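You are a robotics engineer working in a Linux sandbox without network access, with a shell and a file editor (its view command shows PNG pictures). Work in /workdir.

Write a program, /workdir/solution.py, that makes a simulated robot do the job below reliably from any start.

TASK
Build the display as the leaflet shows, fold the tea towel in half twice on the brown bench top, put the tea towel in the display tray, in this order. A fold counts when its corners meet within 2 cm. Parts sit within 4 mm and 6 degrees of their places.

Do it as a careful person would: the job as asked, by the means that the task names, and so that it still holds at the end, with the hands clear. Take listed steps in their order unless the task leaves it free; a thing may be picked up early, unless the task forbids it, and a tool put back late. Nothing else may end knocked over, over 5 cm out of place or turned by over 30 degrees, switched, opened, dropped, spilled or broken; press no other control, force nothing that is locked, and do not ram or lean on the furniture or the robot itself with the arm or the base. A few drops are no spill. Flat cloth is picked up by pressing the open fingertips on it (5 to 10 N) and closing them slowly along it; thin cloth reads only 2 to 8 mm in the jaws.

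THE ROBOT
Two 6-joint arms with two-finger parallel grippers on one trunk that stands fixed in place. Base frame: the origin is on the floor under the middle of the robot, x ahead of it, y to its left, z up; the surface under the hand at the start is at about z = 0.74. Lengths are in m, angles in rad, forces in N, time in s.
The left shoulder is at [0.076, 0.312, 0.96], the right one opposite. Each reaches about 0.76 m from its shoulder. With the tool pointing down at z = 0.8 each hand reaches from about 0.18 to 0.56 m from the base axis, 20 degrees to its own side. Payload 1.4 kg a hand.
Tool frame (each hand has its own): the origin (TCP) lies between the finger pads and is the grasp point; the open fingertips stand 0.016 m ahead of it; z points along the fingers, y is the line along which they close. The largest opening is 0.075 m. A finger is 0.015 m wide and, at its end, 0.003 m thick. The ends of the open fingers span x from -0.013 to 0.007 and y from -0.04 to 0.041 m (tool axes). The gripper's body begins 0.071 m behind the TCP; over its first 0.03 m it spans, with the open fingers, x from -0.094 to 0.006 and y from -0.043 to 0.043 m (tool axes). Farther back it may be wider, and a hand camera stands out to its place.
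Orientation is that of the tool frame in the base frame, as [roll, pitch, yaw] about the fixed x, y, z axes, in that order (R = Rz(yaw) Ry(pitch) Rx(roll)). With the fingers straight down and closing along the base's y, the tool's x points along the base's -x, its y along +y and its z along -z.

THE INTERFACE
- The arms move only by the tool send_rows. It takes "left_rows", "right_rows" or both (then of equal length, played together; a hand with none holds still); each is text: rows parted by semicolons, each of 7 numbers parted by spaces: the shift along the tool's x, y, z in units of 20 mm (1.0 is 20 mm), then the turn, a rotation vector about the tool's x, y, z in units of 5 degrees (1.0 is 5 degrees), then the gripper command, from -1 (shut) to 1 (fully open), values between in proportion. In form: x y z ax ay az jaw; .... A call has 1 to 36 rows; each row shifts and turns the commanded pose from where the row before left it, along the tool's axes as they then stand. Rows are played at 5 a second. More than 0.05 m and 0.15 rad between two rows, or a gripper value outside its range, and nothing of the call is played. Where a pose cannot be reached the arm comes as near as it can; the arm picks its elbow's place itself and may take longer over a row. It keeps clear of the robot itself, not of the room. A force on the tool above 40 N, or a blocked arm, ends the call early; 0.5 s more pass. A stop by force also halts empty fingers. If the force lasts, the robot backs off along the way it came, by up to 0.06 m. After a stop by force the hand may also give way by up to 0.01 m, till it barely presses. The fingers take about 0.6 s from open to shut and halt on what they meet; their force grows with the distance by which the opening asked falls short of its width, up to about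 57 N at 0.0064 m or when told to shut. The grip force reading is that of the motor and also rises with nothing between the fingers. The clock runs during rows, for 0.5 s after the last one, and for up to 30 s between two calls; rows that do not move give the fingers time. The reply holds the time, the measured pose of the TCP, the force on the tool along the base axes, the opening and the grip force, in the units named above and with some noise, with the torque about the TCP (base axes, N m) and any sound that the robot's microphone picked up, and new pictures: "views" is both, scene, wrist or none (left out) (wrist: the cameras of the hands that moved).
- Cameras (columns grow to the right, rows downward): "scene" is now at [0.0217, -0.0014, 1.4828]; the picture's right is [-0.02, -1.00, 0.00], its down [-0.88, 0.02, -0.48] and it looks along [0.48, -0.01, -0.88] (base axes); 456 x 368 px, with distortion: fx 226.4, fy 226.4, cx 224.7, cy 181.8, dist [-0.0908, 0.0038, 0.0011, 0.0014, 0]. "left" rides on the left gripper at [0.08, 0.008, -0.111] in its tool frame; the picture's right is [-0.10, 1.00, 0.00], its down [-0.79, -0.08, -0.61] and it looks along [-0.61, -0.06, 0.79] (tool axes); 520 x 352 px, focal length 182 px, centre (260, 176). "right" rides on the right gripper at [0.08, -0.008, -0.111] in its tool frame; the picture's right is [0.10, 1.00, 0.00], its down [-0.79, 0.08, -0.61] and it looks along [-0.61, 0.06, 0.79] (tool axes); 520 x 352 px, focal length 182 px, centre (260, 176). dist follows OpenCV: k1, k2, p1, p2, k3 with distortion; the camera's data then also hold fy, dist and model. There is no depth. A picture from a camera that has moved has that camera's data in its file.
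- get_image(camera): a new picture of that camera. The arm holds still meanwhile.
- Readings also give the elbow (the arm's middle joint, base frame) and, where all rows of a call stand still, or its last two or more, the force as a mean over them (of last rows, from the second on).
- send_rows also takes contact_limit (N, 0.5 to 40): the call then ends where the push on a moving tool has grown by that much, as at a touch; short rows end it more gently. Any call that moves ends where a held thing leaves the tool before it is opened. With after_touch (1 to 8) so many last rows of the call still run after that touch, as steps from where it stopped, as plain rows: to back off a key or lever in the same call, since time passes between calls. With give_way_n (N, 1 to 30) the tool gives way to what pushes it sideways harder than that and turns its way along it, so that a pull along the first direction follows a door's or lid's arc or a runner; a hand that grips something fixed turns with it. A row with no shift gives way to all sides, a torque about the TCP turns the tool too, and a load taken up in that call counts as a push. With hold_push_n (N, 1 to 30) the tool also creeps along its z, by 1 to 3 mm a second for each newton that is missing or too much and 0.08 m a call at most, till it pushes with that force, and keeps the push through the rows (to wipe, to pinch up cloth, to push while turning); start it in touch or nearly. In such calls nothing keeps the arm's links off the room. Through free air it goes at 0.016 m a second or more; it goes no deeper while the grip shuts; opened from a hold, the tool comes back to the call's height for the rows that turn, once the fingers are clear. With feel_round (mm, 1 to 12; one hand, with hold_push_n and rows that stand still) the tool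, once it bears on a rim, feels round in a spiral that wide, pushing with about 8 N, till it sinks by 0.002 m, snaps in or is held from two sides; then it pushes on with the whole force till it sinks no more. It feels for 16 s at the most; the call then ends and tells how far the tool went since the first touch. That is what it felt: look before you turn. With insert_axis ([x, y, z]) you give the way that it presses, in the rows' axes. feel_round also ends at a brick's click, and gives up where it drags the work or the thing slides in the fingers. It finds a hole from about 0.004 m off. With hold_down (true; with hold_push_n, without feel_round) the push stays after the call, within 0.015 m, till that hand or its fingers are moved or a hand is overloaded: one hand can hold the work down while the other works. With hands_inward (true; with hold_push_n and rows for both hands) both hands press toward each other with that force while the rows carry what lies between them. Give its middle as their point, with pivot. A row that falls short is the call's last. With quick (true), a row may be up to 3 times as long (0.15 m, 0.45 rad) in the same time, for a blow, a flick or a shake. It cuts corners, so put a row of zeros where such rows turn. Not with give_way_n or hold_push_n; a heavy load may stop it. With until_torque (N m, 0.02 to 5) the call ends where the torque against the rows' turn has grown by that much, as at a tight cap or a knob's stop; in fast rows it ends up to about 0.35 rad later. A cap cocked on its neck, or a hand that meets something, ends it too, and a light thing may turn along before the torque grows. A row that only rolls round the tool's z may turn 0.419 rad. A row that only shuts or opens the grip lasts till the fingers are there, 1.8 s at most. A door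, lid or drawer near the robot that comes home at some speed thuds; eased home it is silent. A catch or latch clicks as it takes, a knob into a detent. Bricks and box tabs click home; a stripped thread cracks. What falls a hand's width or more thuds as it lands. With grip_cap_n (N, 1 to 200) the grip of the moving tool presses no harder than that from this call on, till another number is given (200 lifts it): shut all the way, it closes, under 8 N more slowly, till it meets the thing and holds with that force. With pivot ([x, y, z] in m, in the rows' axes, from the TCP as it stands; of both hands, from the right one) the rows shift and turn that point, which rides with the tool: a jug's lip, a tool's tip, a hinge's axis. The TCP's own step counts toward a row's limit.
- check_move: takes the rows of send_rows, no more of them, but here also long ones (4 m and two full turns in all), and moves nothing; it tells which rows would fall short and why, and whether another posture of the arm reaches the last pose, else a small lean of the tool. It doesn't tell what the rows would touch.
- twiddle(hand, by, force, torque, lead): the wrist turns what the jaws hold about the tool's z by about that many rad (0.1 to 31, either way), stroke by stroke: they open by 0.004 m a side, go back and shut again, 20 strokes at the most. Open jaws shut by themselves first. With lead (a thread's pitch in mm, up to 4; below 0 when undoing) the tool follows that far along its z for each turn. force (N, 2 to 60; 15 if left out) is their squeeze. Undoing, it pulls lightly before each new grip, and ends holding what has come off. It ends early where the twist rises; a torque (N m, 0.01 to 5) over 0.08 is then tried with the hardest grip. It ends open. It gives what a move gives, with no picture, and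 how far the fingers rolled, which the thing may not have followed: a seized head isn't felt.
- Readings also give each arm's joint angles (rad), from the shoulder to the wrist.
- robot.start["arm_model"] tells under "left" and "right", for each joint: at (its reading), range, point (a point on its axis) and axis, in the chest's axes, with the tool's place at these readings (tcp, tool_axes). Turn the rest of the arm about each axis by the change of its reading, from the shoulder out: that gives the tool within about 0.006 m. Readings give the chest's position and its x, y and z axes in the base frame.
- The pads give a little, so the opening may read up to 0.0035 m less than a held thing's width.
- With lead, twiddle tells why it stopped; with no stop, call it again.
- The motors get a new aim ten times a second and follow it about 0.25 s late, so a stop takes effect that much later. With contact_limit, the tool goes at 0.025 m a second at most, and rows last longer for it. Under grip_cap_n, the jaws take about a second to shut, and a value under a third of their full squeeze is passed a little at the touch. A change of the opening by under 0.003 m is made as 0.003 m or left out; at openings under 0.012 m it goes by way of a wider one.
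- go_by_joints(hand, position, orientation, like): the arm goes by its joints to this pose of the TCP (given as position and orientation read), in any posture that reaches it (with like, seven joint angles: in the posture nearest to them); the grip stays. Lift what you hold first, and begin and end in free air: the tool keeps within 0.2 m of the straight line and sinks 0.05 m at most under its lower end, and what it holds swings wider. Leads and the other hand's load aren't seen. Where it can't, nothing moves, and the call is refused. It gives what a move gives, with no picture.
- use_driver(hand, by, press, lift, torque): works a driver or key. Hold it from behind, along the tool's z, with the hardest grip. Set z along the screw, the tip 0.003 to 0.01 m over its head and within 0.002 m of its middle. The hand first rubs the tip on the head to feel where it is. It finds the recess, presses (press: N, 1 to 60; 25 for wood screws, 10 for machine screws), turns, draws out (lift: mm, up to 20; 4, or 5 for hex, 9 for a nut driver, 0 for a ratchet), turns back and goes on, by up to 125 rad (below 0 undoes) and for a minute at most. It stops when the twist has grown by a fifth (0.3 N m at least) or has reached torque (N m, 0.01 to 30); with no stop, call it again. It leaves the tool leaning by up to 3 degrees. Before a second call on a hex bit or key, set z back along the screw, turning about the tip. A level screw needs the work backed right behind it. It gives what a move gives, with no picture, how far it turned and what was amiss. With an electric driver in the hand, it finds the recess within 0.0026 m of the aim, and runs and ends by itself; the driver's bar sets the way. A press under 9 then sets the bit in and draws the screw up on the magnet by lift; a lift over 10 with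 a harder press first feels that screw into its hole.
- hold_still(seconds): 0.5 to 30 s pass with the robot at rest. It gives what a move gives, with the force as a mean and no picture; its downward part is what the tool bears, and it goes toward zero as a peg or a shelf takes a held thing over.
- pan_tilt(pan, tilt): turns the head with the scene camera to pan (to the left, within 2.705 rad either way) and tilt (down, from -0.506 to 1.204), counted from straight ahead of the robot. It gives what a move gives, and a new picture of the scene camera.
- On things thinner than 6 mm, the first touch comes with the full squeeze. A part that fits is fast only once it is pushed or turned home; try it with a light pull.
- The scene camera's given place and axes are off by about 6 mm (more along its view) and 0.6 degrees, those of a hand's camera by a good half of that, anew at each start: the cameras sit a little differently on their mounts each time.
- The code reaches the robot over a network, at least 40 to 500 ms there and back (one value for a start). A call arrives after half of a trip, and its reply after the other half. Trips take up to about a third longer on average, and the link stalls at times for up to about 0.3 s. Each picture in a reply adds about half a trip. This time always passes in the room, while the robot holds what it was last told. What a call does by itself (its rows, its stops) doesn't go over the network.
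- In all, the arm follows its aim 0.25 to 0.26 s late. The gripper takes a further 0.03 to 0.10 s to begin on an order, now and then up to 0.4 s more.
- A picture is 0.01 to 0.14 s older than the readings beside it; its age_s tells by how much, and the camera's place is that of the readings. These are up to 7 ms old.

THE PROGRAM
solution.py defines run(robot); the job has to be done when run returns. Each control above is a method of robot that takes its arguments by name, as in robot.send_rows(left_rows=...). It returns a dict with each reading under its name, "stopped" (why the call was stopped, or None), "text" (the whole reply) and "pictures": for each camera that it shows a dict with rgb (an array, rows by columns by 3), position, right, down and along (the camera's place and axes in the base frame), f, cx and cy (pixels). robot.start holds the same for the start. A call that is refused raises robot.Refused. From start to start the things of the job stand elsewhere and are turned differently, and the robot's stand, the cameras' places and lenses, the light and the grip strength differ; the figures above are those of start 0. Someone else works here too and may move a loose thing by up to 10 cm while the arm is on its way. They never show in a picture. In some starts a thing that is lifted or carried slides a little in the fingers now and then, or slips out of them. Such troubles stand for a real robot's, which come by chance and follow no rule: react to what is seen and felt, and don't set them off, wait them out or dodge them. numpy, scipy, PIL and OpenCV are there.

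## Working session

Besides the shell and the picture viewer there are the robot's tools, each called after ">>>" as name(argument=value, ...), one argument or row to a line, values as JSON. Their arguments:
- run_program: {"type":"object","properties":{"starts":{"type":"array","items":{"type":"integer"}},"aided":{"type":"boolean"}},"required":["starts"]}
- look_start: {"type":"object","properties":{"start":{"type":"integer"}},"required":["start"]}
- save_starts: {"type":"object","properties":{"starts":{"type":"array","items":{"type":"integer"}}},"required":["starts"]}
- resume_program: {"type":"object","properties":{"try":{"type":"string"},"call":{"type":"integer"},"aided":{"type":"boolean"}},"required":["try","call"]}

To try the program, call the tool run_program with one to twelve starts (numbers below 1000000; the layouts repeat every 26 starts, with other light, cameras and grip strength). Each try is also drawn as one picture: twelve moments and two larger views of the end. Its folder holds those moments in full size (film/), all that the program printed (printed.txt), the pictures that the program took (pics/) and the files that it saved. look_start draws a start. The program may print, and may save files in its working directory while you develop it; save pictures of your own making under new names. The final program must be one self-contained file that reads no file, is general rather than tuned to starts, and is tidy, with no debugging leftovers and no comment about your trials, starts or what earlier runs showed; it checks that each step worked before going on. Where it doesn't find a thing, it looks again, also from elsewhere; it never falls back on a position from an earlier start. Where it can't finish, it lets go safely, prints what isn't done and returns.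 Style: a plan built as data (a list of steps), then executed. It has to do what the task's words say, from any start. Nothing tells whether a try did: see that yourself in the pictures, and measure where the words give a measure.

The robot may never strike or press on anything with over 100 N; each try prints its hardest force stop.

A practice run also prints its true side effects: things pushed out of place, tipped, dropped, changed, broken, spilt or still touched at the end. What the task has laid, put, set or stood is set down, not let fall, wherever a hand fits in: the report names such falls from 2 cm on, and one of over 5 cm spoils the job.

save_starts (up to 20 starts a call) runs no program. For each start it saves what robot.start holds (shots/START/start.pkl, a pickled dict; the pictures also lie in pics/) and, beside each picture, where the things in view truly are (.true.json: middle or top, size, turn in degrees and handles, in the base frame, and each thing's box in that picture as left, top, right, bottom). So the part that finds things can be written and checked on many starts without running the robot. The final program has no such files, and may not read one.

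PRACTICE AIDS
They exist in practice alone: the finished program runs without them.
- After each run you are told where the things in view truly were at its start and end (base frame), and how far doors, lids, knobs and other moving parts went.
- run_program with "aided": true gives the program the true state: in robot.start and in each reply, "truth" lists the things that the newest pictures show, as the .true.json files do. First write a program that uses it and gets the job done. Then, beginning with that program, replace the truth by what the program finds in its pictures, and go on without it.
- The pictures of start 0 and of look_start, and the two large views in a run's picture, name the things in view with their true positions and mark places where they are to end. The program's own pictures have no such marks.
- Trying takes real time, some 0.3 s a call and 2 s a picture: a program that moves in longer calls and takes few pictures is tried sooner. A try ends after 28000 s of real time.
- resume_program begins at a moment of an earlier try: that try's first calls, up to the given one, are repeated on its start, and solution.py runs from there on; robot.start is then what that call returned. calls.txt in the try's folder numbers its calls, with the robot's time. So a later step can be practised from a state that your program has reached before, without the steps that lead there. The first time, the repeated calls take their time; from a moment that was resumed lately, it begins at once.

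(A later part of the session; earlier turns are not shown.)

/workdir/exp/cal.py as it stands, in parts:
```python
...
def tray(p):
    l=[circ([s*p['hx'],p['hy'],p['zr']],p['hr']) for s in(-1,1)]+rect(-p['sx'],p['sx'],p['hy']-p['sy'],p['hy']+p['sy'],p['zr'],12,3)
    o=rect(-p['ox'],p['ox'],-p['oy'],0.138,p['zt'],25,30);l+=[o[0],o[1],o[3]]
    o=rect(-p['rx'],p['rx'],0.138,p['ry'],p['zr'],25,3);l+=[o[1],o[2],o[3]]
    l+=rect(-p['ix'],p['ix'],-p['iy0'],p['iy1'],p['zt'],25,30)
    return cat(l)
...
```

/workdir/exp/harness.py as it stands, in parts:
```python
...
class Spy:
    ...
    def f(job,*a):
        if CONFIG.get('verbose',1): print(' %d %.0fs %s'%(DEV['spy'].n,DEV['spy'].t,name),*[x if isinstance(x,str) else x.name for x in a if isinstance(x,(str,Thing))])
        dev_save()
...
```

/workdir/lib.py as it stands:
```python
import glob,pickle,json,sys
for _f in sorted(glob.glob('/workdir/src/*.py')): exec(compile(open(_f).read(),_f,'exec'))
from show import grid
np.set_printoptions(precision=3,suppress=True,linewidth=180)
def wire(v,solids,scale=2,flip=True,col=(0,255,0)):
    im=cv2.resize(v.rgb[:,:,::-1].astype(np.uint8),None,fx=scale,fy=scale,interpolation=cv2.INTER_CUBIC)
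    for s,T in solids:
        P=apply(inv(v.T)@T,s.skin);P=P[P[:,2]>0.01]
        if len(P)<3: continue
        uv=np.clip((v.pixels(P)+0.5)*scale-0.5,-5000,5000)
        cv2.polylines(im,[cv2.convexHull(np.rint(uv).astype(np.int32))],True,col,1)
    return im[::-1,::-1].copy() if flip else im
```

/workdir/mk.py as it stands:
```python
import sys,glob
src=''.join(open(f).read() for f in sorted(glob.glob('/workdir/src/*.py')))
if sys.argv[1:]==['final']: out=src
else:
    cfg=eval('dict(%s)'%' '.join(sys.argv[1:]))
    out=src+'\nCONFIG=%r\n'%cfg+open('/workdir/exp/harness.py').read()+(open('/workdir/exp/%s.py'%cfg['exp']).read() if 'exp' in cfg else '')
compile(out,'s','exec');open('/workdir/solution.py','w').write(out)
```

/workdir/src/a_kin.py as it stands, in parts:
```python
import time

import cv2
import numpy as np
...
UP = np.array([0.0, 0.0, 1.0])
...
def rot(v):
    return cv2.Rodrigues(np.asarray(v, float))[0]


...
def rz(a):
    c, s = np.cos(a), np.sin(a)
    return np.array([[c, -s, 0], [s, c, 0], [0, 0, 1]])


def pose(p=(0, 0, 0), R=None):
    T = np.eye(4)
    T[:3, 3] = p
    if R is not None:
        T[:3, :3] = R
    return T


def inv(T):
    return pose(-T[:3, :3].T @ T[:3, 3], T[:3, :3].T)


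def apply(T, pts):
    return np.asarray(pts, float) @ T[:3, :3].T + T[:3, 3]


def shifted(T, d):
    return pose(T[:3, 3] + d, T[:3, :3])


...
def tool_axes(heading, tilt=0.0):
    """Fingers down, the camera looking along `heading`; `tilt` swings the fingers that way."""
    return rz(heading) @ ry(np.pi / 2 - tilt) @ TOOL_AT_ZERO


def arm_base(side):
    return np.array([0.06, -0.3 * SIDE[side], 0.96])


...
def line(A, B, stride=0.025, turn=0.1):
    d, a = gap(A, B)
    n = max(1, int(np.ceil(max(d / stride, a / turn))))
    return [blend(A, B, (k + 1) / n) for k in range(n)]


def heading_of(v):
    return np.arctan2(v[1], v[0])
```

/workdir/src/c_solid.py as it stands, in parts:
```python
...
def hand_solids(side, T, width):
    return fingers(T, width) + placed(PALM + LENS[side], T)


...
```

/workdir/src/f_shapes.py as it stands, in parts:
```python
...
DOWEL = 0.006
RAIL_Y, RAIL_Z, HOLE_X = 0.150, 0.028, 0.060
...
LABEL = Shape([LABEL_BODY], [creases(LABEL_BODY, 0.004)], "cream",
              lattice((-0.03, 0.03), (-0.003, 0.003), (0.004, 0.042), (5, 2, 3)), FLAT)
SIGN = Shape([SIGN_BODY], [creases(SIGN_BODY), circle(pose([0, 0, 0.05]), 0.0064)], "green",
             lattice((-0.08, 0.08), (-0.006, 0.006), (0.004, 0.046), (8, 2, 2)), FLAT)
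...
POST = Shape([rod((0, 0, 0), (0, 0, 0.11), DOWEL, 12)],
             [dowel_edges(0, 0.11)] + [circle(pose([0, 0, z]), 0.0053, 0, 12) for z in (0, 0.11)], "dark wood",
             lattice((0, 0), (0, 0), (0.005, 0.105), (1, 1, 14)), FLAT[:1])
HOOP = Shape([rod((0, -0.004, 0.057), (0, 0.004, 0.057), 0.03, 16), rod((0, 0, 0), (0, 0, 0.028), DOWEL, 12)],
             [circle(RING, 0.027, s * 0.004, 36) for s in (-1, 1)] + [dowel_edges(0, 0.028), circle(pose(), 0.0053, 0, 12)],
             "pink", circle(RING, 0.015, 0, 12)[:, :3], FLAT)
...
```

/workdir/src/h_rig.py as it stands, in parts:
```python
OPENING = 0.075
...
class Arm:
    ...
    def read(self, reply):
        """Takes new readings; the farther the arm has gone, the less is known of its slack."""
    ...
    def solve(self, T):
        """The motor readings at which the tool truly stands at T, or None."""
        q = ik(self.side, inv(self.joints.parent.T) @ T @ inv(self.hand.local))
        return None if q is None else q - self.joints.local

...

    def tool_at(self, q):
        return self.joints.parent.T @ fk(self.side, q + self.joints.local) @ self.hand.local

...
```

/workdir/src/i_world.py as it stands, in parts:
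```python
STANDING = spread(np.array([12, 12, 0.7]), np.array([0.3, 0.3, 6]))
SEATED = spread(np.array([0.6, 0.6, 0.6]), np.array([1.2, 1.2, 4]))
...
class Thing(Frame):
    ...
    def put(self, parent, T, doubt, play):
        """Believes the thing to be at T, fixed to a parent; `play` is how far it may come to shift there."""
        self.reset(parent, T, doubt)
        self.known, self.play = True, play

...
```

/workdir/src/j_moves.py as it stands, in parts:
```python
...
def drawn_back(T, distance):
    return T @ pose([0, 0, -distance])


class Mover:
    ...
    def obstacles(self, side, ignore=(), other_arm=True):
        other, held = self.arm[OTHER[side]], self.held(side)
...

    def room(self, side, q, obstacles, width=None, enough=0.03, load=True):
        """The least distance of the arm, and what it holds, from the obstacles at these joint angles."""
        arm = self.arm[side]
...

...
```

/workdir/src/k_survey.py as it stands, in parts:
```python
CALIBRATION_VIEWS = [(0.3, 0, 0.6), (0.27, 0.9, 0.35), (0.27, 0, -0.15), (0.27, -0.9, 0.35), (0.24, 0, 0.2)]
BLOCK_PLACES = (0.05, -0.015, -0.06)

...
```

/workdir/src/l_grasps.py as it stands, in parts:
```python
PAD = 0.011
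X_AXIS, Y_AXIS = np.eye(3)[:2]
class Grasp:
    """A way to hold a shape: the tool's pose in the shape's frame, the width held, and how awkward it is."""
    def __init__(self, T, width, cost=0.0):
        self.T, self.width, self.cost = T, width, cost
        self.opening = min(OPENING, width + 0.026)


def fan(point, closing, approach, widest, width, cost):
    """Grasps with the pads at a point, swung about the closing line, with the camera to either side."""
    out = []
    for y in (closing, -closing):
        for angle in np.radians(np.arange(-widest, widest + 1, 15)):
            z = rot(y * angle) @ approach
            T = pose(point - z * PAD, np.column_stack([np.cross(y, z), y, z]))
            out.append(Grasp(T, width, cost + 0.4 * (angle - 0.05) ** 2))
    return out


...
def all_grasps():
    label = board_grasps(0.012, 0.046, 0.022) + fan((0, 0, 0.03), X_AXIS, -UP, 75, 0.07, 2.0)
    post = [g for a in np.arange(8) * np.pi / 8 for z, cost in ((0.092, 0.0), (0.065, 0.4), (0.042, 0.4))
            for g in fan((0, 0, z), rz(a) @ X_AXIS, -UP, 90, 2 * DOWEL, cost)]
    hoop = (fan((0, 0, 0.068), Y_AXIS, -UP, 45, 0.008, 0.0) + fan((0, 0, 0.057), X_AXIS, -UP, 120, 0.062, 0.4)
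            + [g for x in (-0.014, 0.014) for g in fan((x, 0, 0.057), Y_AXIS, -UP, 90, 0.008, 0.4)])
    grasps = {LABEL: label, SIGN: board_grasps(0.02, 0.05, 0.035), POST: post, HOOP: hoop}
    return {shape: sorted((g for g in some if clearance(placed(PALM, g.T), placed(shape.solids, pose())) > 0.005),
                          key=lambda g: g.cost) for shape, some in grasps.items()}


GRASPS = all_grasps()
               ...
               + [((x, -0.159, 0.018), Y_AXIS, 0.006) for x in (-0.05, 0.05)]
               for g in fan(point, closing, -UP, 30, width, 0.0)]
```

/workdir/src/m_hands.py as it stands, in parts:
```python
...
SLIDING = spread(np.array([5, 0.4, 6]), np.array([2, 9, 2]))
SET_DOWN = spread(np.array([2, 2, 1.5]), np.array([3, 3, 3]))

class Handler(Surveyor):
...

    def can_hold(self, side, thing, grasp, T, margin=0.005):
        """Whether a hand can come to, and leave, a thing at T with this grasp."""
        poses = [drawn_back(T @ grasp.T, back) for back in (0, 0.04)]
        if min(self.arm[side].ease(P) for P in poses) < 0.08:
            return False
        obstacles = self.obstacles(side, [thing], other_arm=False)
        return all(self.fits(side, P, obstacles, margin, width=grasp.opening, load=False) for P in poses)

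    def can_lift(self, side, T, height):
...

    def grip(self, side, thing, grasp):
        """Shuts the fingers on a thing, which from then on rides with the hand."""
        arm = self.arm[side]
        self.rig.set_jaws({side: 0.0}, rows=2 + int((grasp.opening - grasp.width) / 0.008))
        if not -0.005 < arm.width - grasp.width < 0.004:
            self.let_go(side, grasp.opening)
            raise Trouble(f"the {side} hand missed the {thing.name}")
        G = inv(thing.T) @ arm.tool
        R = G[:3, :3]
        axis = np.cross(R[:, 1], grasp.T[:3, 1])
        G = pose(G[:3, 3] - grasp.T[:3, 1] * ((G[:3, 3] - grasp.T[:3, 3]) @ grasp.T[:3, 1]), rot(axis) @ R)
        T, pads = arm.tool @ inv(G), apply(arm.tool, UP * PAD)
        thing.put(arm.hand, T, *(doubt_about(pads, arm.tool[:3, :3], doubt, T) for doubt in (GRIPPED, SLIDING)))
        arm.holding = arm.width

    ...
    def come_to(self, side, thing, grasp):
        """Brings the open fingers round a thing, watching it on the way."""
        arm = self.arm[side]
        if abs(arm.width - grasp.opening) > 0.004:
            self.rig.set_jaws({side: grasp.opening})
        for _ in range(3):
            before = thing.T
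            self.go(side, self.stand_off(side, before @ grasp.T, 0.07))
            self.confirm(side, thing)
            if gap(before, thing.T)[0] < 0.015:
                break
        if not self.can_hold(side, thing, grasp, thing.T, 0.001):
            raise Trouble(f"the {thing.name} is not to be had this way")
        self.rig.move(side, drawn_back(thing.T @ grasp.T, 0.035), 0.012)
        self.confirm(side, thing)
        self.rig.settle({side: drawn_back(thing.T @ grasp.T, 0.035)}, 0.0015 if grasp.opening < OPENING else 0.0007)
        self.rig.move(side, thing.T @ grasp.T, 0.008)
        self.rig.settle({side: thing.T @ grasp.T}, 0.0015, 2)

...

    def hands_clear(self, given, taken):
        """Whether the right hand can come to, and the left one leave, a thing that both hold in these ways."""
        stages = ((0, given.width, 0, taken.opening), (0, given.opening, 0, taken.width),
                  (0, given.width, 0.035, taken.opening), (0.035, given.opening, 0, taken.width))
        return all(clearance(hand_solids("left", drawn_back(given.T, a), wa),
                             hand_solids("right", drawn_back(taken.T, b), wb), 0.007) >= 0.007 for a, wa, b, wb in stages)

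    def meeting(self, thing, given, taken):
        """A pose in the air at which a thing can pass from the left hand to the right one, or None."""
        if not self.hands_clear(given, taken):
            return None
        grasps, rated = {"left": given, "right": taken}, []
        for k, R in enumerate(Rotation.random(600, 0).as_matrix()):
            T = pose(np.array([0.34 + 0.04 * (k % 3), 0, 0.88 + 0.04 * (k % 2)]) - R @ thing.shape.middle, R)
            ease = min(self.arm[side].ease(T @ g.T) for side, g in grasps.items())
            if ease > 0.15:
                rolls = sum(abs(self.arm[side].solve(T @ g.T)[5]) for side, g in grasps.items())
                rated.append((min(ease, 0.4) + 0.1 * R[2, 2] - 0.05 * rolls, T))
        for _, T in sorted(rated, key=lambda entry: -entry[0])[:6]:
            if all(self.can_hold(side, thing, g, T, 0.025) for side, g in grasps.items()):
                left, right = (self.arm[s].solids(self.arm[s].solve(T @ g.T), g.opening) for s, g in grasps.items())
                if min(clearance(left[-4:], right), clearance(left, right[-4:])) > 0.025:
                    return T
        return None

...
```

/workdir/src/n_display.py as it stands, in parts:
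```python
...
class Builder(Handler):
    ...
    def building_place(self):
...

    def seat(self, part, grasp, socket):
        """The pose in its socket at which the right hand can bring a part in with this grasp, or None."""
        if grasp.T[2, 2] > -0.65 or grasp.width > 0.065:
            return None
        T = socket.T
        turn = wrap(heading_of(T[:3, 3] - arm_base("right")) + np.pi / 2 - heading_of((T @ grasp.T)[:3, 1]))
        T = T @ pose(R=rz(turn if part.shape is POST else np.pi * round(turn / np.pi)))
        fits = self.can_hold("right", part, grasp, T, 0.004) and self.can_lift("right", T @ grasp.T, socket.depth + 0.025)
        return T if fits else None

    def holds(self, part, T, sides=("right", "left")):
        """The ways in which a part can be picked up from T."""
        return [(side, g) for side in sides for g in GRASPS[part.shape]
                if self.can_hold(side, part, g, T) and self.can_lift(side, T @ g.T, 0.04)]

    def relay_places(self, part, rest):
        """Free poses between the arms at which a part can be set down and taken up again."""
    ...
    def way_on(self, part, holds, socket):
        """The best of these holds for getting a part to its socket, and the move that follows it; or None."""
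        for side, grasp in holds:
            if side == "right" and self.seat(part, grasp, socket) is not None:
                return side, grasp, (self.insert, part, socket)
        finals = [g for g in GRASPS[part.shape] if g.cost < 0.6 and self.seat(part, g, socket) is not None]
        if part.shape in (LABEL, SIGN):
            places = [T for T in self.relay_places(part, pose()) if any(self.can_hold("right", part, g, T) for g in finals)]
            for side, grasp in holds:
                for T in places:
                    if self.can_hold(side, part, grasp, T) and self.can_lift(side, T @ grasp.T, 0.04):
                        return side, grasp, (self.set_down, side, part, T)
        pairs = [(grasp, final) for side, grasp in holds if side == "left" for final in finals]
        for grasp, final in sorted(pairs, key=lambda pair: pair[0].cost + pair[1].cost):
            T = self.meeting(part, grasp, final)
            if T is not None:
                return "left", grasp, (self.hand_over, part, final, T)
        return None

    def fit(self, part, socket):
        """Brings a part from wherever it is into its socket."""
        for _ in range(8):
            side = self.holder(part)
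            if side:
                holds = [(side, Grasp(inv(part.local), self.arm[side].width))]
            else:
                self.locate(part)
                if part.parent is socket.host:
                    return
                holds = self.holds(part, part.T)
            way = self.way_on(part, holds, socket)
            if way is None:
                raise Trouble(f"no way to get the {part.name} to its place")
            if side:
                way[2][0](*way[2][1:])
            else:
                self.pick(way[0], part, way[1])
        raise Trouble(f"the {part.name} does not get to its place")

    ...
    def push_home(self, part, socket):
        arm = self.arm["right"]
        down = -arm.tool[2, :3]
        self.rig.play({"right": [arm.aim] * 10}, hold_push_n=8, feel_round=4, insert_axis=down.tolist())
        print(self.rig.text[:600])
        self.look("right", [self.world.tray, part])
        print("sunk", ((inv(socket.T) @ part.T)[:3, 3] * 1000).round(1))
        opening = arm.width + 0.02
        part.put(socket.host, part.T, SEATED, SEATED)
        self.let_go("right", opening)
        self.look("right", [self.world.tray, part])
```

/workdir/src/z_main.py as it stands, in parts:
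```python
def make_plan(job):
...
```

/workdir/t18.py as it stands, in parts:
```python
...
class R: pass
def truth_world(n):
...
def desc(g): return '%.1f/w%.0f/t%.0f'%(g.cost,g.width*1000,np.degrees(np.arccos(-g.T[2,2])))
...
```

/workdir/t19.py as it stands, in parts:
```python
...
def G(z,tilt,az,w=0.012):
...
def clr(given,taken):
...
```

```bash
cd /workdir && cat > t19b.py <<'E'
exec(open('t19.py').read().split("print('left z")[0])
for z,tl in ((0.064,-60),(0.058,-55),(0.052,-50),(0.07,-65),(0.066,-65)):
    g=G(z,tl,0);low=min(apply(T,s.corners)[:,2].min() for s,T in hand_solids('right',g.T,0.03))+0.008
    s='%.0f %d low %.0f |'%(z*1000,tl,low*1000)
    for tr in (0,15,30,45,60,75,90,-90):
        c=[(clr(G(0.098,tr,az),g),az) for az in range(0,360,30)];s+=' %d:%3.0f(%3d)'%(tr,max(c)[0]*1000,max(c)[1])
    print(s)
E
python3 t19b.py
```

```text
64 -60 low 22 | 0:  9(240) 15:  7(270) 30:  7( 90) 45: 15(  0) 60: 13(  0) 75: 13(  0) 90: 14(  0) -90: 11(180)
58 -55 low 25 | 0:  8(210) 15:  3(150) 30: -4( 90) 45: 20(  0) 60: 18(  0) 75: 17(  0) 90: 17(  0) -90: 15(180)
52 -50 low 28 | 0:  6(210) 15: -6(150) 30:-10(330) 45:  8(  0) 60: 19(  0) 75: 17(  0) 90: 17(  0) -90: 20(180)
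70 -65 low 19 | 0:  8(210) 15:  8(150) 30: 12(  0) 45: 11(  0) 60: 11(  0) 75: 12(  0) 90: 11(  0) -90:  7(180)
66 -65 low 15 | 0: 11(150) 15: 10( 60) 30: 13(  0) 45: 14(  0) 60: 13(  0) 75: 13(  0) 90: 15(  0) -90:  8(180)
```

```bash
cd /workdir && python3 - <<'E'
p='src/l_grasps.py';s=open(p).read()
old=s[s.index("def fan("):s.index("    grasps = {LABEL")]
new='''def fan(point, closing, approach, tilts, width, cost):
    """Grasps with the pads at a point and the camera to either side, tilted (degrees) about the closing line."""
    out = []
    for y in (closing, -closing):
        for tilt in np.radians(tilts):
            z = rot(-y * tilt) @ approach
            T = pose(point - z * PAD, np.column_stack([np.cross(y, z), y, z]))
            out.append(Grasp(T, width, cost + 0.3 * (tilt - 0.05) ** 2))
    return out


def board_grasps(thickness, height, aside):
    """Across a board's faces from above, and across its height for when it lies flat."""
    out = [g for x in (0, -aside, aside)
           for g in fan((x, 0, height - 0.016), Y_AXIS, -UP, range(-45, 76, 15), thickness, 0.5 * bool(x))]
    return out + [g for x in (-aside, aside) for s in (-1, 1)
                  for g in fan((x, s * (thickness / 2 - 0.008), height / 2), UP, s * Y_AXIS, range(-30, 46, 15), height, 1.0)]


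def all_grasps():
    label = board_grasps(0.012, 0.046, 0.022) + fan((0, 0, 0.03), X_AXIS, -UP, range(-30, 76, 15), 0.07, 2.0)
    post = [g for a in np.arange(12) * np.pi / 12 for z, tilts in ((0.097, (0, 30, 50, 70, 90, -90)), (0.058, (-55,)))
            for g in fan((0, 0, z), rz(a) @ X_AXIS, -UP, tilts, 2 * DOWEL, 0.0)]
    hoop = (fan((0, 0, 0.068), Y_AXIS, -UP, range(-60, 61, 15), 0.008, 0.0)
            + fan((0, 0, 0.057), X_AXIS, -UP, range(-90, 91, 15), 0.062, 0.4)
            + [g for x in (-0.014, 0.014) for g in fan((x, 0, 0.057), Y_AXIS, -UP, range(-90, 91, 15), 0.008, 0.2)])
'''
s=s.replace(old,new).replace("fan(point, closing, -UP, 30, width, 0.0)","fan(point, closing, -UP, range(-30, 46, 15), width, 0.0)")
open(p,'w').write(s)
p='src/n_display.py';s=open(p).read()
old=s[s.index("        if grasp.T[2, 2] > -0.65"):s.index("    def holds(")]
new='''        arm, turns = self.arm["right"], 24 if part.shape is POST else 2
        poses = [socket.T @ pose(R=rz(2 * np.pi * k / turns)) for k in range(turns)]
        for T in sorted(poses, key=lambda T: -arm.comfort(T @ grasp.T))[:6]:
            if self.can_lift("right", T @ grasp.T, socket.depth + 0.025) and self.can_hold("right", part, grasp, T, 0.004):
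                return T
        return None

'''
s=s.replace(old,new)
old=s[s.index("        finals = [g for g in GRASPS"):s.index("    def fit(")]
new='''        fitting = cache(lambda grasp: self.seat(part, grasp, socket) is not None)
        if part.shape in (LABEL, SIGN):
            finals = [g for g in GRASPS[part.shape] if g.cost < 0.3 and fitting(g)]
            places = [T for T in self.relay_places(part, pose()) if any(self.can_hold("right", part, g, T) for g in finals)]
            for side, grasp in holds:
                for T in places:
                    if self.can_hold(side, part, grasp, T) and self.can_lift(side, T @ grasp.T, 0.04):
                        return side, grasp, (self.set_down, side, part, T)
        pairs = [(grasp, final) for side, grasp in holds if side == "left" for final in GRASPS[part.shape]
                 if final.cost < 1.3 and np.linalg.norm((grasp.T - final.T) @ (0, 0, PAD, 1)) > 0.012]
        for margin in (0.015, 0.007):
            for grasp, final in sorted(pairs, key=lambda pair: pair[0].cost + pair[1].cost):
                if fitting(final) and self.hands_clear(grasp, final, margin):
                    T = self.meeting(part, grasp, final)
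                    if T is not None:
                        return "left", grasp, (self.hand_over, part, final, T)
        return None

'''
s=s.replace(old,new)
open(p,'w').write(s)
p='src/m_hands.py';s=open(p).read()
s=s.replace("def hands_clear(self, given, taken):","def hands_clear(self, given, taken, margin):").replace("wb), 0.007) >= 0.007 for","wb), margin) >= margin for")
s=s.replace('''        if not self.hands_clear(given, taken):
            return None
''','')
s=s.replace('''            ease = min(self.arm[side].ease(T @ g.T) for side, g in grasps.items())
            if ease > 0.15:
                rolls = sum(abs(self.arm[side].solve(T @ g.T)[5]) for side, g in grasps.items())
                rated.append((min(ease, 0.4) + 0.1 * R[2, 2] - 0.05 * rolls, T))
''','''            if all(self.arm[side].ease(T @ g.T) > 0.15 for side, g in grasps.items()):
                rated.append((sum(self.arm[side].comfort(T @ g.T) for side, g in grasps.items()) + 0.1 * R[2, 2], T))
''')
open(p,'w').write(s)
p='src/h_rig.py';s=open(p).read()
s=s.replace('''    def tool_at(''','''    def comfort(self, T):
        """Rates a pose: higher away from the limits and with a straighter wrist."""
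        ease = self.ease(T)
        return ease if ease < 0 else min(ease, 0.35) - 0.05 * np.abs(self.solve(T)[4:] - (np.pi / 2, 0)).sum()

    def tool_at(''')
open(p,'w').write(s)
p='src/a_kin.py';s=open(p).read()
s=s.replace("import time\n","import time\nfrom functools import cache\n")
open(p,'w').write(s)
E
python3 -c "
from lib import *
g=fan((0,0,0),Y_AXIS,-UP,(40,),0.01,0)[0];print(g.T[:3,:3]-tool_axes(0,np.radians(40)))"
export OMP_NUM_THREADS=1; (timeout 550 python3 t18.py 0 2 4 6 8 10 12 14 16 18 20 22 24 > /tmp/a.txt 2>&1 &  timeout 550 python3 t18.py 1 3 5 7 9 11 13 15 17 19 21 23 25 > /tmp/b.txt 2>&1; wait); cat /tmp/a.txt /tmp/b.txt | sort -n | sed 's/[0-9]\.[0-9]\///g'
```

```text
[[ 0.  0. -0.]
 [ 0.  0.  0.]
 [ 0.  0.  0.]]
0 | lab w12/t0 set 0s| fir NONE 0s| sec w12/t50 w12/t55 1s| sig w20/t0 set 0s| hoo w8/t45 w8/t45 3s
1 | lab w12/t0 set 0s| fir NONE 0s| sec w12/t50 w12/t55 2s| sig w20/t45 set 0s| hoo w8/t15 w8/t75 2s
2 | lab w12/t45 set 0s| fir w12/t70 ins 0s| sec w12/t70 ins 0s| sig w20/t30 ins 0s| hoo w8/t60 ins 0s
3 | lab w12/t0 set 0s| fir NONE 0s| sec NONE 0s| sig w20/t60 set 0s| hoo NONE 0s
4 | lab w12/t45 ins 0s| fir NONE 0s| sec NONE 0s| sig w20/t0 set 0s| hoo w8/t45 w8/t45 4s
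5 | lab w70/t30 ins 0s| fir NONE 0s| sec w12/t55 w12/t50 1s| sig w20/t0 set 0s| hoo w8/t60 ins 0s
6 | lab w12/t30 set 0s| fir w12/t70 ins 0s| sec w12/t55 w12/t50 1s| sig w20/t0 set 0s| hoo w8/t45 w8/t45 4s
7 | lab w70/t45 set 0s| fir NONE 1s| sec w12/t50 w12/t55 2s| sig w20/t0 set 0s| hoo w8/t45 w8/t45 5s
8 | lab w12/t0 set 0s| fir w12/t55 w12/t50 1s| sec w12/t55 w12/t50 1s| sig w20/t0 set 0s| hoo w8/t45 w8/t45 3s
9 | lab w12/t0 set 0s| fir w12/t55 w12/t50 1s| sec NONE 1s| sig w20/t0 set 0s| hoo w8/t45 w8/t45 5s
10 | lab w12/t0 set 0s| fir w12/t55 w12/t50 1s| sec w12/t55 w12/t50 1s| sig w20/t0 set 0s| hoo w8/t45 w8/t45 3s
11 | lab w12/t0 set 0s| fir w12/t55 w12/t50 1s| sec w12/t55 w12/t50 1s| sig w20/t0 set 0s| hoo w8/t60 w8/t60 3s
12 | lab w12/t60 set 0s| fir w12/t70 ins 0s| sec w12/t55 w12/t50 1s| sig w20/t0 set 0s| hoo w8/t60 ins 0s
13 | lab w12/t0 set 0s| fir NONE 1s| sec w12/t55 w12/t50 1s| sig w20/t0 set 0s| hoo w8/t45 w8/t45 6s
14 | lab w70/t30 set 0s| fir NONE 0s| sec w12/t55 w12/t50 1s| sig w20/t0 set 0s| hoo w8/t45 w8/t45 4s
15 | lab w12/t0 set 0s| fir NONE 0s| sec NONE 1s| sig w20/t15 set 0s| hoo w8/t30 w8/t60 2s
16 | lab w12/t15 set 0s| fir NONE 0s| sec w12/t55 w12/t50 1s| sig w20/t60 set 0s| hoo w8/t45 w8/t45 4s
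17 | lab w12/t0 set 0s| fir NONE 0s| sec w12/t50 w12/t55 1s| sig w20/t0 set 0s| hoo w8/t45 w8/t45 3s
18 | lab w12/t60 set 0s| fir w12/t70 ins 0s| sec w12/t55 w12/t50 1s| sig w20/t45 ins 0s| hoo w8/t45 w8/t45 3s
19 | lab w12/t0 set 0s| fir NONE 0s| sec w12/t50 w12/t55 1s| sig w20/t0 set 0s| hoo NONE 0s
20 | lab w12/t0 set 0s| fir NONE 0s| sec w12/t50 w12/t55 1s| sig w20/t15 set 0s| hoo w8/t15 w8/t75 3s
21 | lab w12/t45 ins 0s| fir w12/t70 ins 0s| sec NONE 0s| sig w20/t0 set 0s| hoo w8/t45 w8/t45 3s
22 | lab w12/t0 set 0s| fir w12/t55 w12/t50 1s| sec w12/t55 w12/t50 1s| sig w20/t60 set 0s| hoo w8/t45 w8/t45 3s
23 | lab w70/t60 set 0s| fir NONE 0s| sec NONE 0s| sig w20/t60 ins 0s| hoo NONE 0s
24 | lab w12/t0 set 0s| fir NONE 0s| sec w12/t55 w12/t50 1s| sig w20/t0 set 0s| hoo w8/t45 w8/t45 2s
25 | lab w12/t0 set 0s| fir NONE 0s| sec w12/t50 w12/t55 1s| sig w20/t0 set 0s| hoo NONE 0s
```

```bash
cd /workdir && cat > t20.py <<'E'
from t18 import *
from collections import Counter
for n in map(int,sys.argv[1:]):
    w,job=truth_world(n);w.tray.put(None,job.building_place(),STANDING,STANDING);print(n,'tray',w.tray.T[:2,3],'block',w.block.T[:2,3],np.degrees(heading_of(w.block.T[:3,0])).round())
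    for name,f,*a in make_plan(job):
        if not name.startswith('fit'): continue
        part,sock=a
        if part.shape in (POST,HOOP):
            print('  ',part.name[:3],'d%.2f'%np.linalg.norm((part.middle-arm_base('left'))[:2]),dict(Counter(s[0]+desc(g)[4:] for s,g in job.holds(part,part.T))),'F',dict(Counter(desc(g)[4:] for g in GRASPS[part.shape][::(12 if part.shape is POST else 1)] if job.seat(part,g,sock) is not None)) if part.shape is POST else '')
        part.put(sock.host,sock.T,SEATED,SEATED)
E
python3 t20.py 0 3 9 15 19 21 23
```

```text
0 tray [ 0.369 -0.337] block [0.546 0.465] -104.0
   fir d0.52 {'lw12/t30': 10, 'lw12/t50': 9, 'lw12/t70': 8} F {'w12/t0': 2, 'w12/t30': 2, 'w12/t50': 2, 'w12/t70': 2}
   sec d0.55 {'lw12/t30': 8, 'lw12/t50': 10, 'lw12/t55': 1, 'lw12/t70': 7} F {'w12/t0': 2, 'w12/t30': 2, 'w12/t50': 2, 'w12/t55': 2, 'w12/t70': 2}
   hoo d0.49 {'lw8/t0': 3, 'lw8/t15': 6, 'lw8/t30': 6, 'lw8/t45': 6, 'lw8/t60': 6, 'lw62/t15': 1, 'lw62/t30': 1, 'lw62/t45': 1, 'lw62/t60': 1} F 
3 tray [ 0.36  -0.444] block [0.599 0.378] -87.0
   fir d0.55 {'lw12/t30': 8, 'lw12/t50': 8, 'lw12/t70': 7} F {'w12/t0': 2, 'w12/t30': 2, 'w12/t50': 2, 'w12/t70': 2}
   sec d0.55 {'lw12/t30': 7, 'lw12/t50': 9, 'lw12/t70': 9} F {'w12/t0': 2, 'w12/t30': 2, 'w12/t50': 2}
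   hoo d0.54 {'lw62/t30': 1, 'lw62/t45': 1, 'lw62/t60': 1} F 
9 tray [ 0.36  -0.387] block [0.448 0.46 ] -60.0
   fir d0.42 {'lw12/t0': 15, 'lw12/t30': 14, 'lw12/t50': 10, 'lw12/t55': 1, 'lw12/t70': 6} F {'w12/t0': 2, 'w12/t30': 2, 'w12/t50': 2, 'w12/t70': 2}
   sec d0.42 {'lw12/t0': 15, 'lw12/t30': 13, 'lw12/t50': 11, 'lw12/t70': 8} F {'w12/t0': 2, 'w12/t30': 2, 'w12/t50': 2, 'w12/t70': 2}
   hoo d0.43 {'lw8/t0': 6, 'lw8/t15': 12, 'lw8/t30': 7, 'lw8/t45': 6, 'lw8/t60': 3, 'lw62/t0': 1, 'lw62/t15': 1, 'lw62/t30': 1, 'lw62/t45': 1, 'lw62/t60': 1} F 
15 tray [ 0.36  -0.337] block [0.549 0.468] -64.0
   fir d0.52 {'lw12/t30': 10, 'lw12/t50': 8, 'lw12/t70': 6} F {'w12/t0': 2, 'w12/t30': 2, 'w12/t50': 2, 'w12/t70': 2}
   sec d0.51 {'lw12/t30': 11, 'lw12/t50': 11, 'lw12/t70': 7} F {'w12/t0': 2, 'w12/t30': 2, 'w12/t50': 2, 'w12/t70': 2}
   hoo d0.53 {'lw8/t15': 3, 'lw8/t30': 6, 'lw8/t45': 4, 'lw62/t15': 1, 'lw62/t30': 1, 'lw8/t60': 1, 'lw62/t45': 1, 'lw62/t60': 1} F 
19 tray [ 0.411 -0.337] block [0.565 0.515] -80.0
   fir d0.55 {'lw12/t30': 7, 'lw12/t50': 7, 'lw12/t70': 5} F {'w12/t0': 2, 'w12/t30': 2, 'w12/t50': 2, 'w12/t70': 2}
   sec d0.57 {'lw12/t30': 6, 'lw12/t50': 9, 'lw12/t55': 1, 'lw12/t70': 7} F {'w12/t0': 2, 'w12/t30': 2, 'w12/t50': 2, 'w12/t55': 2, 'w12/t70': 2}
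   hoo d0.54 {'lw62/t30': 1, 'lw62/t45': 1, 'lw62/t60': 1} F 
21 tray [ 0.36  -0.508] block [0.46  0.291] -78.0
   fir d0.40 {'rw12/t70': 3, 'lw12/t0': 15, 'lw12/t30': 13, 'lw12/t50': 9, 'lw12/t70': 5} F {'w12/t0': 2, 'w12/t30': 2, 'w12/t50': 2, 'w12/t70': 2}
   sec d0.39 {'lw12/t0': 16, 'lw12/t30': 14, 'lw12/t50': 12, 'lw12/t70': 8} F {'w12/t0': 2, 'w12/t30': 2, 'w12/t50': 2, 'w12/t70': 2}
   hoo d0.41 {'lw8/t0': 6, 'lw8/t15': 11, 'lw8/t30': 6, 'lw8/t45': 6, 'lw8/t60': 3, 'lw62/t0': 1, 'lw62/t15': 1, 'lw62/t30': 1, 'lw62/t45': 1, 'lw62/t60': 1} F 
23 tray [ 0.369 -0.537] block [0.619 0.265] -97.0
   fir d0.56 {'lw12/t30': 6, 'lw12/t50': 7, 'lw12/t70': 6} F {'w12/t0': 2, 'w12/t30': 2, 'w12/t50': 2, 'w12/t70': 2}
   sec d0.57 {'lw12/t30': 6, 'lw12/t50': 9, 'lw12/t70': 9} F {'w12/t0': 2, 'w12/t30': 2, 'w12/t50': 2, 'w12/t70': 2}
   hoo d0.56 {'lw62/t30': 1, 'lw62/t45': 1, 'lw62/t60': 1} F 
```

```bash
cd /workdir && cat > t21.py <<'E'
from t18 import *
for n in (0,3,21):
  w,job=truth_world(n);w.tray.put(None,job.building_place(),STANDING,STANDING);w.label.put(w.tray,w.tray.T@pose([0,RAIL_Y,0.012]),SEATED,SEATED);a=w.arm['right']
  for x in (0.06,-0.06):
    g=[g for g in GRASPS[POST] if abs(g.cost-0.3*(np.radians(55)+0.05)**2)<1e-6][0];s=''
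    for k in range(24):
        T=w.tray.T@pose([x,RAIL_Y,0.008],rz(k*np.pi/12))@g.T
        if a.ease(T)>0: s+=' %.0f:e%.2f/%.2f/r%.0f'%(np.degrees(heading_of(T[:3,2])),a.ease(T),a.ease(shifted(T,UP*0.045)),1000*job.room('right',a.solve(T),job.obstacles('right',other_arm=False),g.opening))
    print(n,x,s)
E
python3 t21.py
```

```text
0 0.06  90:e0.59/0.59/r2 105:e0.36/0.25/r-2 -75:e0.25/0.15/r-1 -60:e0.61/0.57/r-1 -45:e0.43/0.43/r-4 75:e0.31/0.31/r-1
0 -0.06  90:e0.61/0.61/r2 105:e0.68/0.54/r-1 120:e0.40/0.28/r-1 135:e0.18/0.08/r-4 150:e0.01/-0.09/r-6 -90:e0.14/0.03/r2 -75:e0.34/0.23/r3 -60:e0.60/0.47/r5 -45:e0.63/0.63/r-15 -30:e0.50/0.51/r-30 -15:e0.10/0.10/r-38 75:e0.43/0.43/r-2
3 0.06  90:e0.38/0.28/r2 105:e0.04/-0.05/r-2 -90:e0.34/0.23/r2 -75:e0.61/0.61/r-1 -60:e0.46/0.46/r-1 60:e0.41/0.41/r-1 75:e0.60/0.60/r-1
3 -0.06  90:e0.56/0.42/r2 105:e0.35/0.23/r-1 120:e0.18/0.07/r-1 135:e0.04/-0.06/r-4 -135:e0.02/-0.08/r-4 -120:e0.15/0.04/r-1 -105:e0.31/0.19/r-1 -90:e0.51/0.38/r2 -75:e0.71/0.61/r3 -60:e0.57/0.57/r5 -45:e0.29/0.30/r-20 -30:e0.00/0.01/r-35 45:e0.24/0.25/r-15 60:e0.52/0.52/r4 75:e0.69/0.66/r-2
21 0.06  90:e0.13/0.04/r2 -105:e0.21/0.11/r3 -90:e0.60/0.48/r2 -75:e0.58/0.58/r-1 -60:e0.14/0.14/r-1 45:e0.24/0.24/r-4 60:e0.59/0.59/r-1 75:e0.51/0.39/r-1
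21 -0.06  90:e0.33/0.21/r2 105:e0.16/0.05/r-1 120:e0.02/-0.08/r-1 -150:e0.00/-0.10/r-6 -135:e0.13/0.03/r-4 -120:e0.30/0.18/r-1 -105:e0.50/0.37/r-1 -90:e0.70/0.61/r2 -75:e0.58/0.59/r3 -60:e0.30/0.31/r5 30:e0.24/0.25/r-14 45:e0.53/0.54/r-2 60:e0.68/0.66/r4 75:e0.55/0.41/r-2
```

```bash
cd /workdir && python3 - <<'E'
p='src/l_grasps.py';s=open(p).read()
s=s.replace('''        self.T, self.width, self.cost = T, width, cost
        self.opening = min(OPENING, width + 0.026)
''','''        self.T, self.width, self.cost = T, width, cost
        self.aim, self.opening = T, min(OPENING, width + 0.026)

    def askew(self, angle):
        """This grasp begun at an angle, for a thing that turns into it as the fingers shut."""
        grasp = Grasp(self.T, self.width, self.cost + 1.5 + abs(angle))
        grasp.aim, grasp.opening = pose(R=rz(angle)) @ self.T, 0.06
        return grasp
''')
s=s.replace("(0.058, (-55,))","(0.06, (-55,))")
s=s.replace("    grasps = {LABEL","    hoop += [g.askew(angle) for g in hoop if g.cost < 0.3 for angle in (-0.6, -0.35, 0.35, 0.6)]\n    grasps = {LABEL")
open(p,'w').write(s)
p='src/m_hands.py';s=open(p).read()
s=s.replace('''    def can_hold(self, side, thing, grasp, T, margin=0.005):
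        """Whether a hand can come to, and leave, a thing at T with this grasp."""
        poses = [drawn_back(T @ grasp.T, back) for back in (0, 0.04)]
''','''    def can_hold(self, side, thing, grasp, T, margin=0.005, leaving=False):
        """Whether a hand can come to a thing at T for this grasp, or else leave it there."""
        G, width = (grasp.T, min(OPENING, grasp.width + LOOSE)) if leaving else (grasp.aim, grasp.opening)
        poses = [drawn_back(T @ G, back) for back in (0, 0.04)]
''').replace("width=grasp.opening, load=False","width=width, load=False")
s=s.replace("SET_DOWN = ","LOOSE = 0.012\nSET_DOWN = ")
s=s.replace("before @ grasp.T","before @ grasp.aim").replace("thing.T @ grasp.T","thing.T @ grasp.aim")
s=s.replace("        G = inv(thing.T) @ arm.tool\n        R = G","        G = grasp.T @ inv(thing.T @ grasp.aim) @ arm.tool\n        R = G")
open(p,'w').write(s)
p='src/n_display.py';s=open(p).read()
s=s.replace('self.can_hold("right", part, grasp, T, 0.004)','self.can_hold("right", part, grasp, T, 0.004, True)')
s=s.replace("if self.can_hold(side, part, g, T) and self.can_lift(side, T @ g.T, 0.04)]","if self.can_hold(side, part, g, T) and self.can_lift(side, T @ g.aim, 0.035)]")
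s=s.replace("if self.can_hold(side, part, grasp, T) and self.can_lift","if self.can_hold(side, part, grasp, T, leaving=True) and self.can_lift")
s=s.replace("opening = arm.width + 0.02","opening = arm.width + LOOSE")
open(p,'w').write(s)
p='src/k_survey.py';s=open(p).read()
s=s.replace("BLOCK_PLACES = (0.05, -0.015, -0.06)","BLOCK_PLACES = (0.05, -0.06, -0.015)")
open(p,'w').write(s)
E
export OMP_NUM_THREADS=1; (timeout 550 python3 t18.py 0 2 4 6 8 10 12 14 16 18 20 22 24 > /tmp/a.txt 2>&1 &  timeout 550 python3 t18.py 1 3 5 7 9 11 13 15 17 19 21 23 25 > /tmp/b.txt 2>&1; wait); cat /tmp/a.txt /tmp/b.txt | sort -n | sed 's/\/w[0-9]*\/t[0-9]*//g; s/ 0s//g'
```

```text
0 | lab 0.0 set| fir 0.2 0.3 1s| sec 0.2 0.3 1s| sig 0.0 set| hoo 0.2 0.4 6s
1 | lab 0.0 set| fir 0.2 0.3 1s| sec 0.2 0.3 1s| sig 0.2 set| hoo 0.2 0.7 2s
2 | lab 0.2 set| fir 0.2 0.3 1s| sec 0.4 ins| sig 0.1 ins| hoo 0.3 ins
3 | lab 0.0 set| fir 0.2 0.3| sec 0.2 0.3 1s| sig 0.8 set| hoo 2.1 0.4 2s
4 | lab 0.2 ins| fir 0.2 0.3 1s| sec 0.2 0.3 1s| sig 0.0 set| hoo 0.2 0.4 7s
5 | lab 2.1 ins| fir 0.2 0.3 1s| sec 0.2 0.3 1s| sig 0.0 set| hoo 0.5 ins
6 | lab 0.1 set| fir 0.2 0.3 1s| sec 0.4 ins| sig 0.0 set| hoo 2.4 ins
7 | lab 2.2 set| fir 0.2 0.3 1s| sec 0.2 0.3 1s| sig 0.0 set| hoo 0.2 0.4 8s
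8 | lab 0.0 set| fir 0.2 0.3 1s| sec 0.2 0.3 1s| sig 0.0 set| hoo 0.2 0.4 5s
9 | lab 0.0 set| fir 0.2 0.3 1s| sec 0.2 0.3 1s| sig 0.0 set| hoo 0.2 0.4 8s
10 | lab 0.0 set| fir 0.2 0.3 1s| sec 0.2 0.3 1s| sig 0.0 set| hoo 0.2 0.4 5s
11 | lab 0.0 set| fir 0.2 0.3 1s| sec 0.2 0.3 1s| sig 0.0 set| hoo 0.3 0.5 9s
12 | lab 0.8 set| fir 0.2 0.3 1s| sec 0.2 0.3 1s| sig 0.0 set| hoo 0.3 ins
13 | lab 0.0 set| fir 0.2 0.3 1s| sec 0.2 0.3 2s| sig 0.0 set| hoo 0.2 0.4 7s
14 | lab 2.1 set| fir 0.2 0.3 1s| sec 0.2 0.3 1s| sig 0.0 set| hoo 2.4 ins
15 | lab 0.0 set| fir 0.2 0.3 1s| sec 0.2 0.3| sig 0.0 set| hoo 0.1 0.5 3s
16 | lab 0.0 set| fir 0.2 0.3 1s| sec 0.2 0.3 1s| sig 0.8 set| hoo 0.2 0.4 7s
17 | lab 0.0 set| fir 0.2 0.3| sec 0.2 0.3| sig 0.0 set| hoo 0.2 0.4 6s
18 | lab 0.3 set| fir 0.2 0.3 1s| sec 0.4 ins| sig 0.2 ins| hoo 2.1 ins
19 | lab 0.0 set| fir 0.2 0.3 1s| sec 0.2 0.3| sig 0.0 set| hoo 2.1 0.7 1s
20 | lab 0.0 set| fir 0.2 0.3 1s| sec 0.2 0.3 1s| sig 0.0 set| hoo 0.2 0.7 2s
21 | lab 0.2 ins| fir 0.2 0.3 1s| sec 0.4 ins| sig 0.0 set| hoo 2.1 ins
22 | lab 0.0 set| fir 0.2 0.3 1s| sec 0.2 0.3 2s| sig 0.3 set| hoo 0.2 0.4 6s
23 | lab 2.3 set| fir 0.2 0.3| sec 0.2 0.3 1s| sig 0.3 ins| hoo 2.1 0.4 2s
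24 | lab 0.0 set| fir 0.2 0.3 1s| sec 0.2 0.3 1s| sig 0.0 set| hoo 0.2 0.4 7s
25 | lab 0.0 set| fir 0.2 0.3 1s| sec 0.2 0.3| sig 0.0 set| hoo 2.1 0.7 2s
```

```bash
cd /workdir && python3 mk.py "last=5"
```

```text
(no output)
```

>>> run_program(
  starts=[0],
  aided=true,
)

```text
start 0: the program ran to its end; ended at 187 s after 99 calls; force stops 0; side effects: none; picture: runs/013_start0/film.png
truly, at the start (base frame, m): display tray middle [0.516, -0.34, 0.754], turned -53.0 degrees; sign post middle [0.56, 0.523, 0.799], turned 166.0 degrees; sign post middle [0.549, 0.48, 0.799], turned 166.0 degrees; dark green sign middle [0.363, 0.565, 0.765], turned 139.0 degrees; cream label block middle [0.317, 0.4, 0.763], turned -12.0 degrees; little woven hoop middle [0.534, 0.417, 0.788], turned -104.0 degrees; tea towel middle [0.445, 0.11, 0.741], its own corners [[0.279, -0.123, 0.741], [0.596, -0.127, 0.745], [0.604, 0.335, 0.741], [0.287, 0.338, 0.741]], 100% lying open; brown bench top top [0.63, 0.1, 0.74], turned -90.0 degrees; display tray top [0.506, -0.348, 0.745], turned -53.0 degrees; post block middle [0.546, 0.465, 0.751], turned -104.0 degrees
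truly, at the end (base frame, m): display tray middle [0.362, -0.332, 0.754], turned -3.0 degrees; sign post middle [0.56, 0.523, 0.799], turned 166.0 degrees; sign post middle [0.549, 0.48, 0.799], turned 166.0 degrees; dark green sign middle [0.363, 0.565, 0.765], turned 139.0 degrees; cream label block middle [0.373, -0.183, 0.784], turned -3.0 degrees; little woven hoop middle [0.534, 0.417, 0.788], turned -104.0 degrees; tea towel middle [0.445, 0.11, 0.741], its own corners [[0.279, -0.123, 0.741], [0.596, -0.127, 0.745], [0.604, 0.335, 0.741], [0.287, 0.338, 0.741]], 100% lying open; brown bench top top [0.63, 0.1, 0.74], turned -90.0 degrees; display tray top [0.361, -0.344, 0.745], turned -3.0 degrees; post block middle [0.546, 0.465, 0.751], turned -104.0 degrees
 27 57s drag_tray
 44 83s pick left label
 57 102s set_down left label
 68 123s pick right label
 81 149s insert label
time_s: 181.3
left_position: [0.3537, 0.5577, 1.1032]
left_orientation: [2.871, 1.288, -3.056]
left_contact_force: [1.0, 0.9, 0.9]
left_mean force: [1.17, 1.09, 1.05]
left_ft_torque: [-0.03, 0.05, 0.02]
left_gripper_width: 0.0374
left_finger_force: 0.0
left_joint angles: [-0.909, -0.339, 0.0, 2.133, 0.091, 1.051, -0.237]
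left_elbow: [0.0181, 0.2471, 1.209]
right_position: [0.3733, -0.1838, 0.8088]
right_orientation: [-3.123, 0.014, 3.086]
right_contact_force: [0.2, 1.1, 10.7]
right_mean force: [-0.79, 0.24, 8.79]
right_ft_torque: [-0.04, -0.28, -0.04]
right_gripper_width: 0.011
right_finger_fo
sunk [ 2.5 -0.8 16.2]
calls 99 sim 187s real 235s
```

```bash
cd /workdir && python3 ov.py 013 | cut -c1-330; sed -n 90,99p runs/013_start0/calls.txt; python3 ov.py 013 4 1.3 47-99:130,110,390,352
```

```text
3 l 
5 r 
6 s 
8 l post block True q0.64 s1.20 n42|q0.79 s1.16 n126 u6 [-1  8  1] yaw 0 tilt 0/0; sign True q0.98 s1.36 n139 u3 [1 6 0] yaw 0 tilt 1/0; label True q0.84 s1.08 n19 u1 [1 6 0] yaw -0 tilt 1/0; hoop True q0.60 s1.20 n33|q0.64 s1.21 n33 u20 [2 3 0] yaw -14 tilt 2/0; first post True q0.83 s1.52 n54 u1 [ 1  6 -1] yaw -89 tilt 1/0; se
10 l post block True q0.84 s1.13 n114 u1 [1 5 0] yaw -0 tilt 0/0; sign True q0.93 s1.31 n151 u0 [1 7 0] yaw 0 tilt 1/0; label True q1.00 s1.01 n16 u0 [0 6 0] yaw -0 tilt 1/0; hoop True q0.83 s1.49 n47 u14 [ 1  5 -1] yaw -1 tilt 1/0; first post True q1.00 s1.29 n16 u0 [ 1  5 -1] yaw -89 tilt 1/0; second post True q0.96 s1.46 n56 
12 l post block True q0.77 s1.12 n84 u2 [ 0  5 -1] yaw -0 tilt 0/0; sign True q0.99 s1.33 n133 u2 [0 6 0] yaw 0 tilt 1/0; label True q0.94 s1.59 n78 u61 [ 0  6 -2] yaw -0 tilt 3/0; hoop False q0.69 s0.48 n10|q0.72 s1.21 n15 u61 [ 1  7 -1] yaw -1 tilt 1/0; first post True q0.94 s1.27 n18 u0 [1 7 0] yaw -89 tilt 2/0; second post T
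14 l post block True q0.79 s1.18 n105 u1 [1 8 0] yaw 0 tilt 1/0; sign True q0.87 s0.79 n52 u6 [1 8 1] yaw 0 tilt 2/0; label True q0.89 s1.12 n64 u21 [ 0  5 -1] yaw 0 tilt 2/0; hoop True q0.73 s1.23 n39|q0.70 s1.23 n39 u0 [0 6 0] yaw -1 tilt 1/0; first post True q1.00 s1.60 n28 u1 [0 7 0] yaw -88 tilt 1/0; second post True q0.97 
16 l post block True q0.79 s1.11 n117 u0 [0 7 0] yaw 0 tilt 1/0; sign True q0.99 s1.27 n121 u3 [0 7 1] yaw 0 tilt 2/0; hoop True q0.74 s1.22 n31|q0.77 s1.24 n30 u1 [0 6 0] yaw -1 tilt 1/0; first post True q0.91 s1.32 n56 u0 [0 7 0] yaw -87 tilt 1/0; second post True q0.95 s1.46 n55 u1 [ 1  6 -1] yaw -88 tilt 1/0
18 r tray True q0.62 s1.26 n245|q0.73 s1.33 n243 u8 [ 2  4 -1] yaw -0 tilt 1/0
20 r tray True q0.92 s1.36 n165 u6 [2 3 0] yaw -0 tilt 1/0
22 r tray True q0.93 s1.58 n153 u7 [0 3 0] yaw -0 tilt 1/0
24 r tray True q0.92 s1.44 n199 u2 [0 3 0] yaw 0 tilt 0/0
26 r tray True q0.96 s1.42 n163 u1 [0 3 0] yaw -0 tilt 0/0
27 s tray True q0.73 s1.34 n262|q0.69 s1.33 n263 u0 [0 3 0] yaw -0 tilt 0/0
30 r tray True q0.93 s1.32 n134 u3 [1 3 0] yaw -0 tilt 0/0
32 r tray True q0.95 s1.29 n113 u3 [1 3 0] yaw 0 tilt 0/0
42 r tray True q0.95 s1.35 n159 u0 [-2  2  0] yaw 0 tilt 0/0
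43 s tray True q0.68 s1.36 n205|q0.67 s1.37 n202 u2 [1 1 0] yaw 0 tilt 0/0
44 s label True q0.92 s1.52 n84 u2 [ 1  4 -1] yaw 0 tilt 2/0
47 l label True q0.70 s1.41 n86|q0.76 s1.35 n87 u5 [ 1  3 -1] yaw 0 tilt 2/0
49 l label True q0.77 s1.27 n86 u8 [ 1  4 -1] yaw 0 tilt 2/0
57 l label True q0.96 s1.24 n47 u2 [1 4 2] yaw -1 tilt 3/2
60 l label True q0.80 s1.16 n48 u4 [1 0 2] yaw -0 tilt 0/1
67 l label True q0.97 s1.58 n88 u0 [4 0 1] yaw -0 tilt 0/1
68 s label True q0.54 s0.68 n35|q0.47 s0.91 n47 u0 [3 0 1] yaw -0 tilt 0/1
72 r label True q0.90 s1.56 n88 u7 [2 0 2] yaw -0 tilt 0/1
74 r label True q0.76 s1.42 n88 u5 [2 0 2] yaw -0 tilt 0/1
81 r label True q0.82 s1.15 n42 u1 [2 1 3] yaw 1 tilt 1/2
83 r tray True q0.93 s1.32 n91 u1 [3 0 0] yaw 0 tilt 0/0; label True q0.88 s1.24 n49 u12 [3 0 4] yaw -0 tilt 1/3
85 r tray True q0.89 s1.27 n81 u2 [3 0 0] yaw 0 tilt 0/0; label True q0.84 s1.28 n44 u2 [0 1 3] yaw 0 tilt 1/3
90 r tray True q0.90 s1.24 n78 u1 [3 0 0] yaw 0 tilt 0/0; label True q0.74 s1.19 n51|q0.75 s1.22 n52 u24 [0 1 3] yaw -1 tilt 2/3
95 r tray True q0.88 s1.24 n77 u1 [3 0 0] yaw 0 tilt 0/0; label True q0.76 s1.30 n38 u0 [1 0 2] yaw -0 tilt 1/3
98 r tray True q0.91 s1.31 n93 u1 [3 0 0] yaw 0 tilt 0/0; label True q0.78 s1.59 n72 u19 [-2  1  7] yaw 1 tilt 6/13
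99 s tray True q0.63 s1.34 n131|q0.65 s1.33 n131 u1 [3 0 0] yaw 0 tilt 0/0; label True q0.67 s1.21 n45|q0.65 s1.23 n43 u11 [-2  2  5] yaw 1 tilt 6/13
90 159.6 s get_image
91 161.0 s send_rows
92 162.1 s send_rows
93 163.1 s send_rows
94 181.3 s send_rows
95 181.5 s get_image
96 184.9 s send_rows
97 186.7 s send_rows
98 186.8 s get_image
99 187.3 s get_image
```

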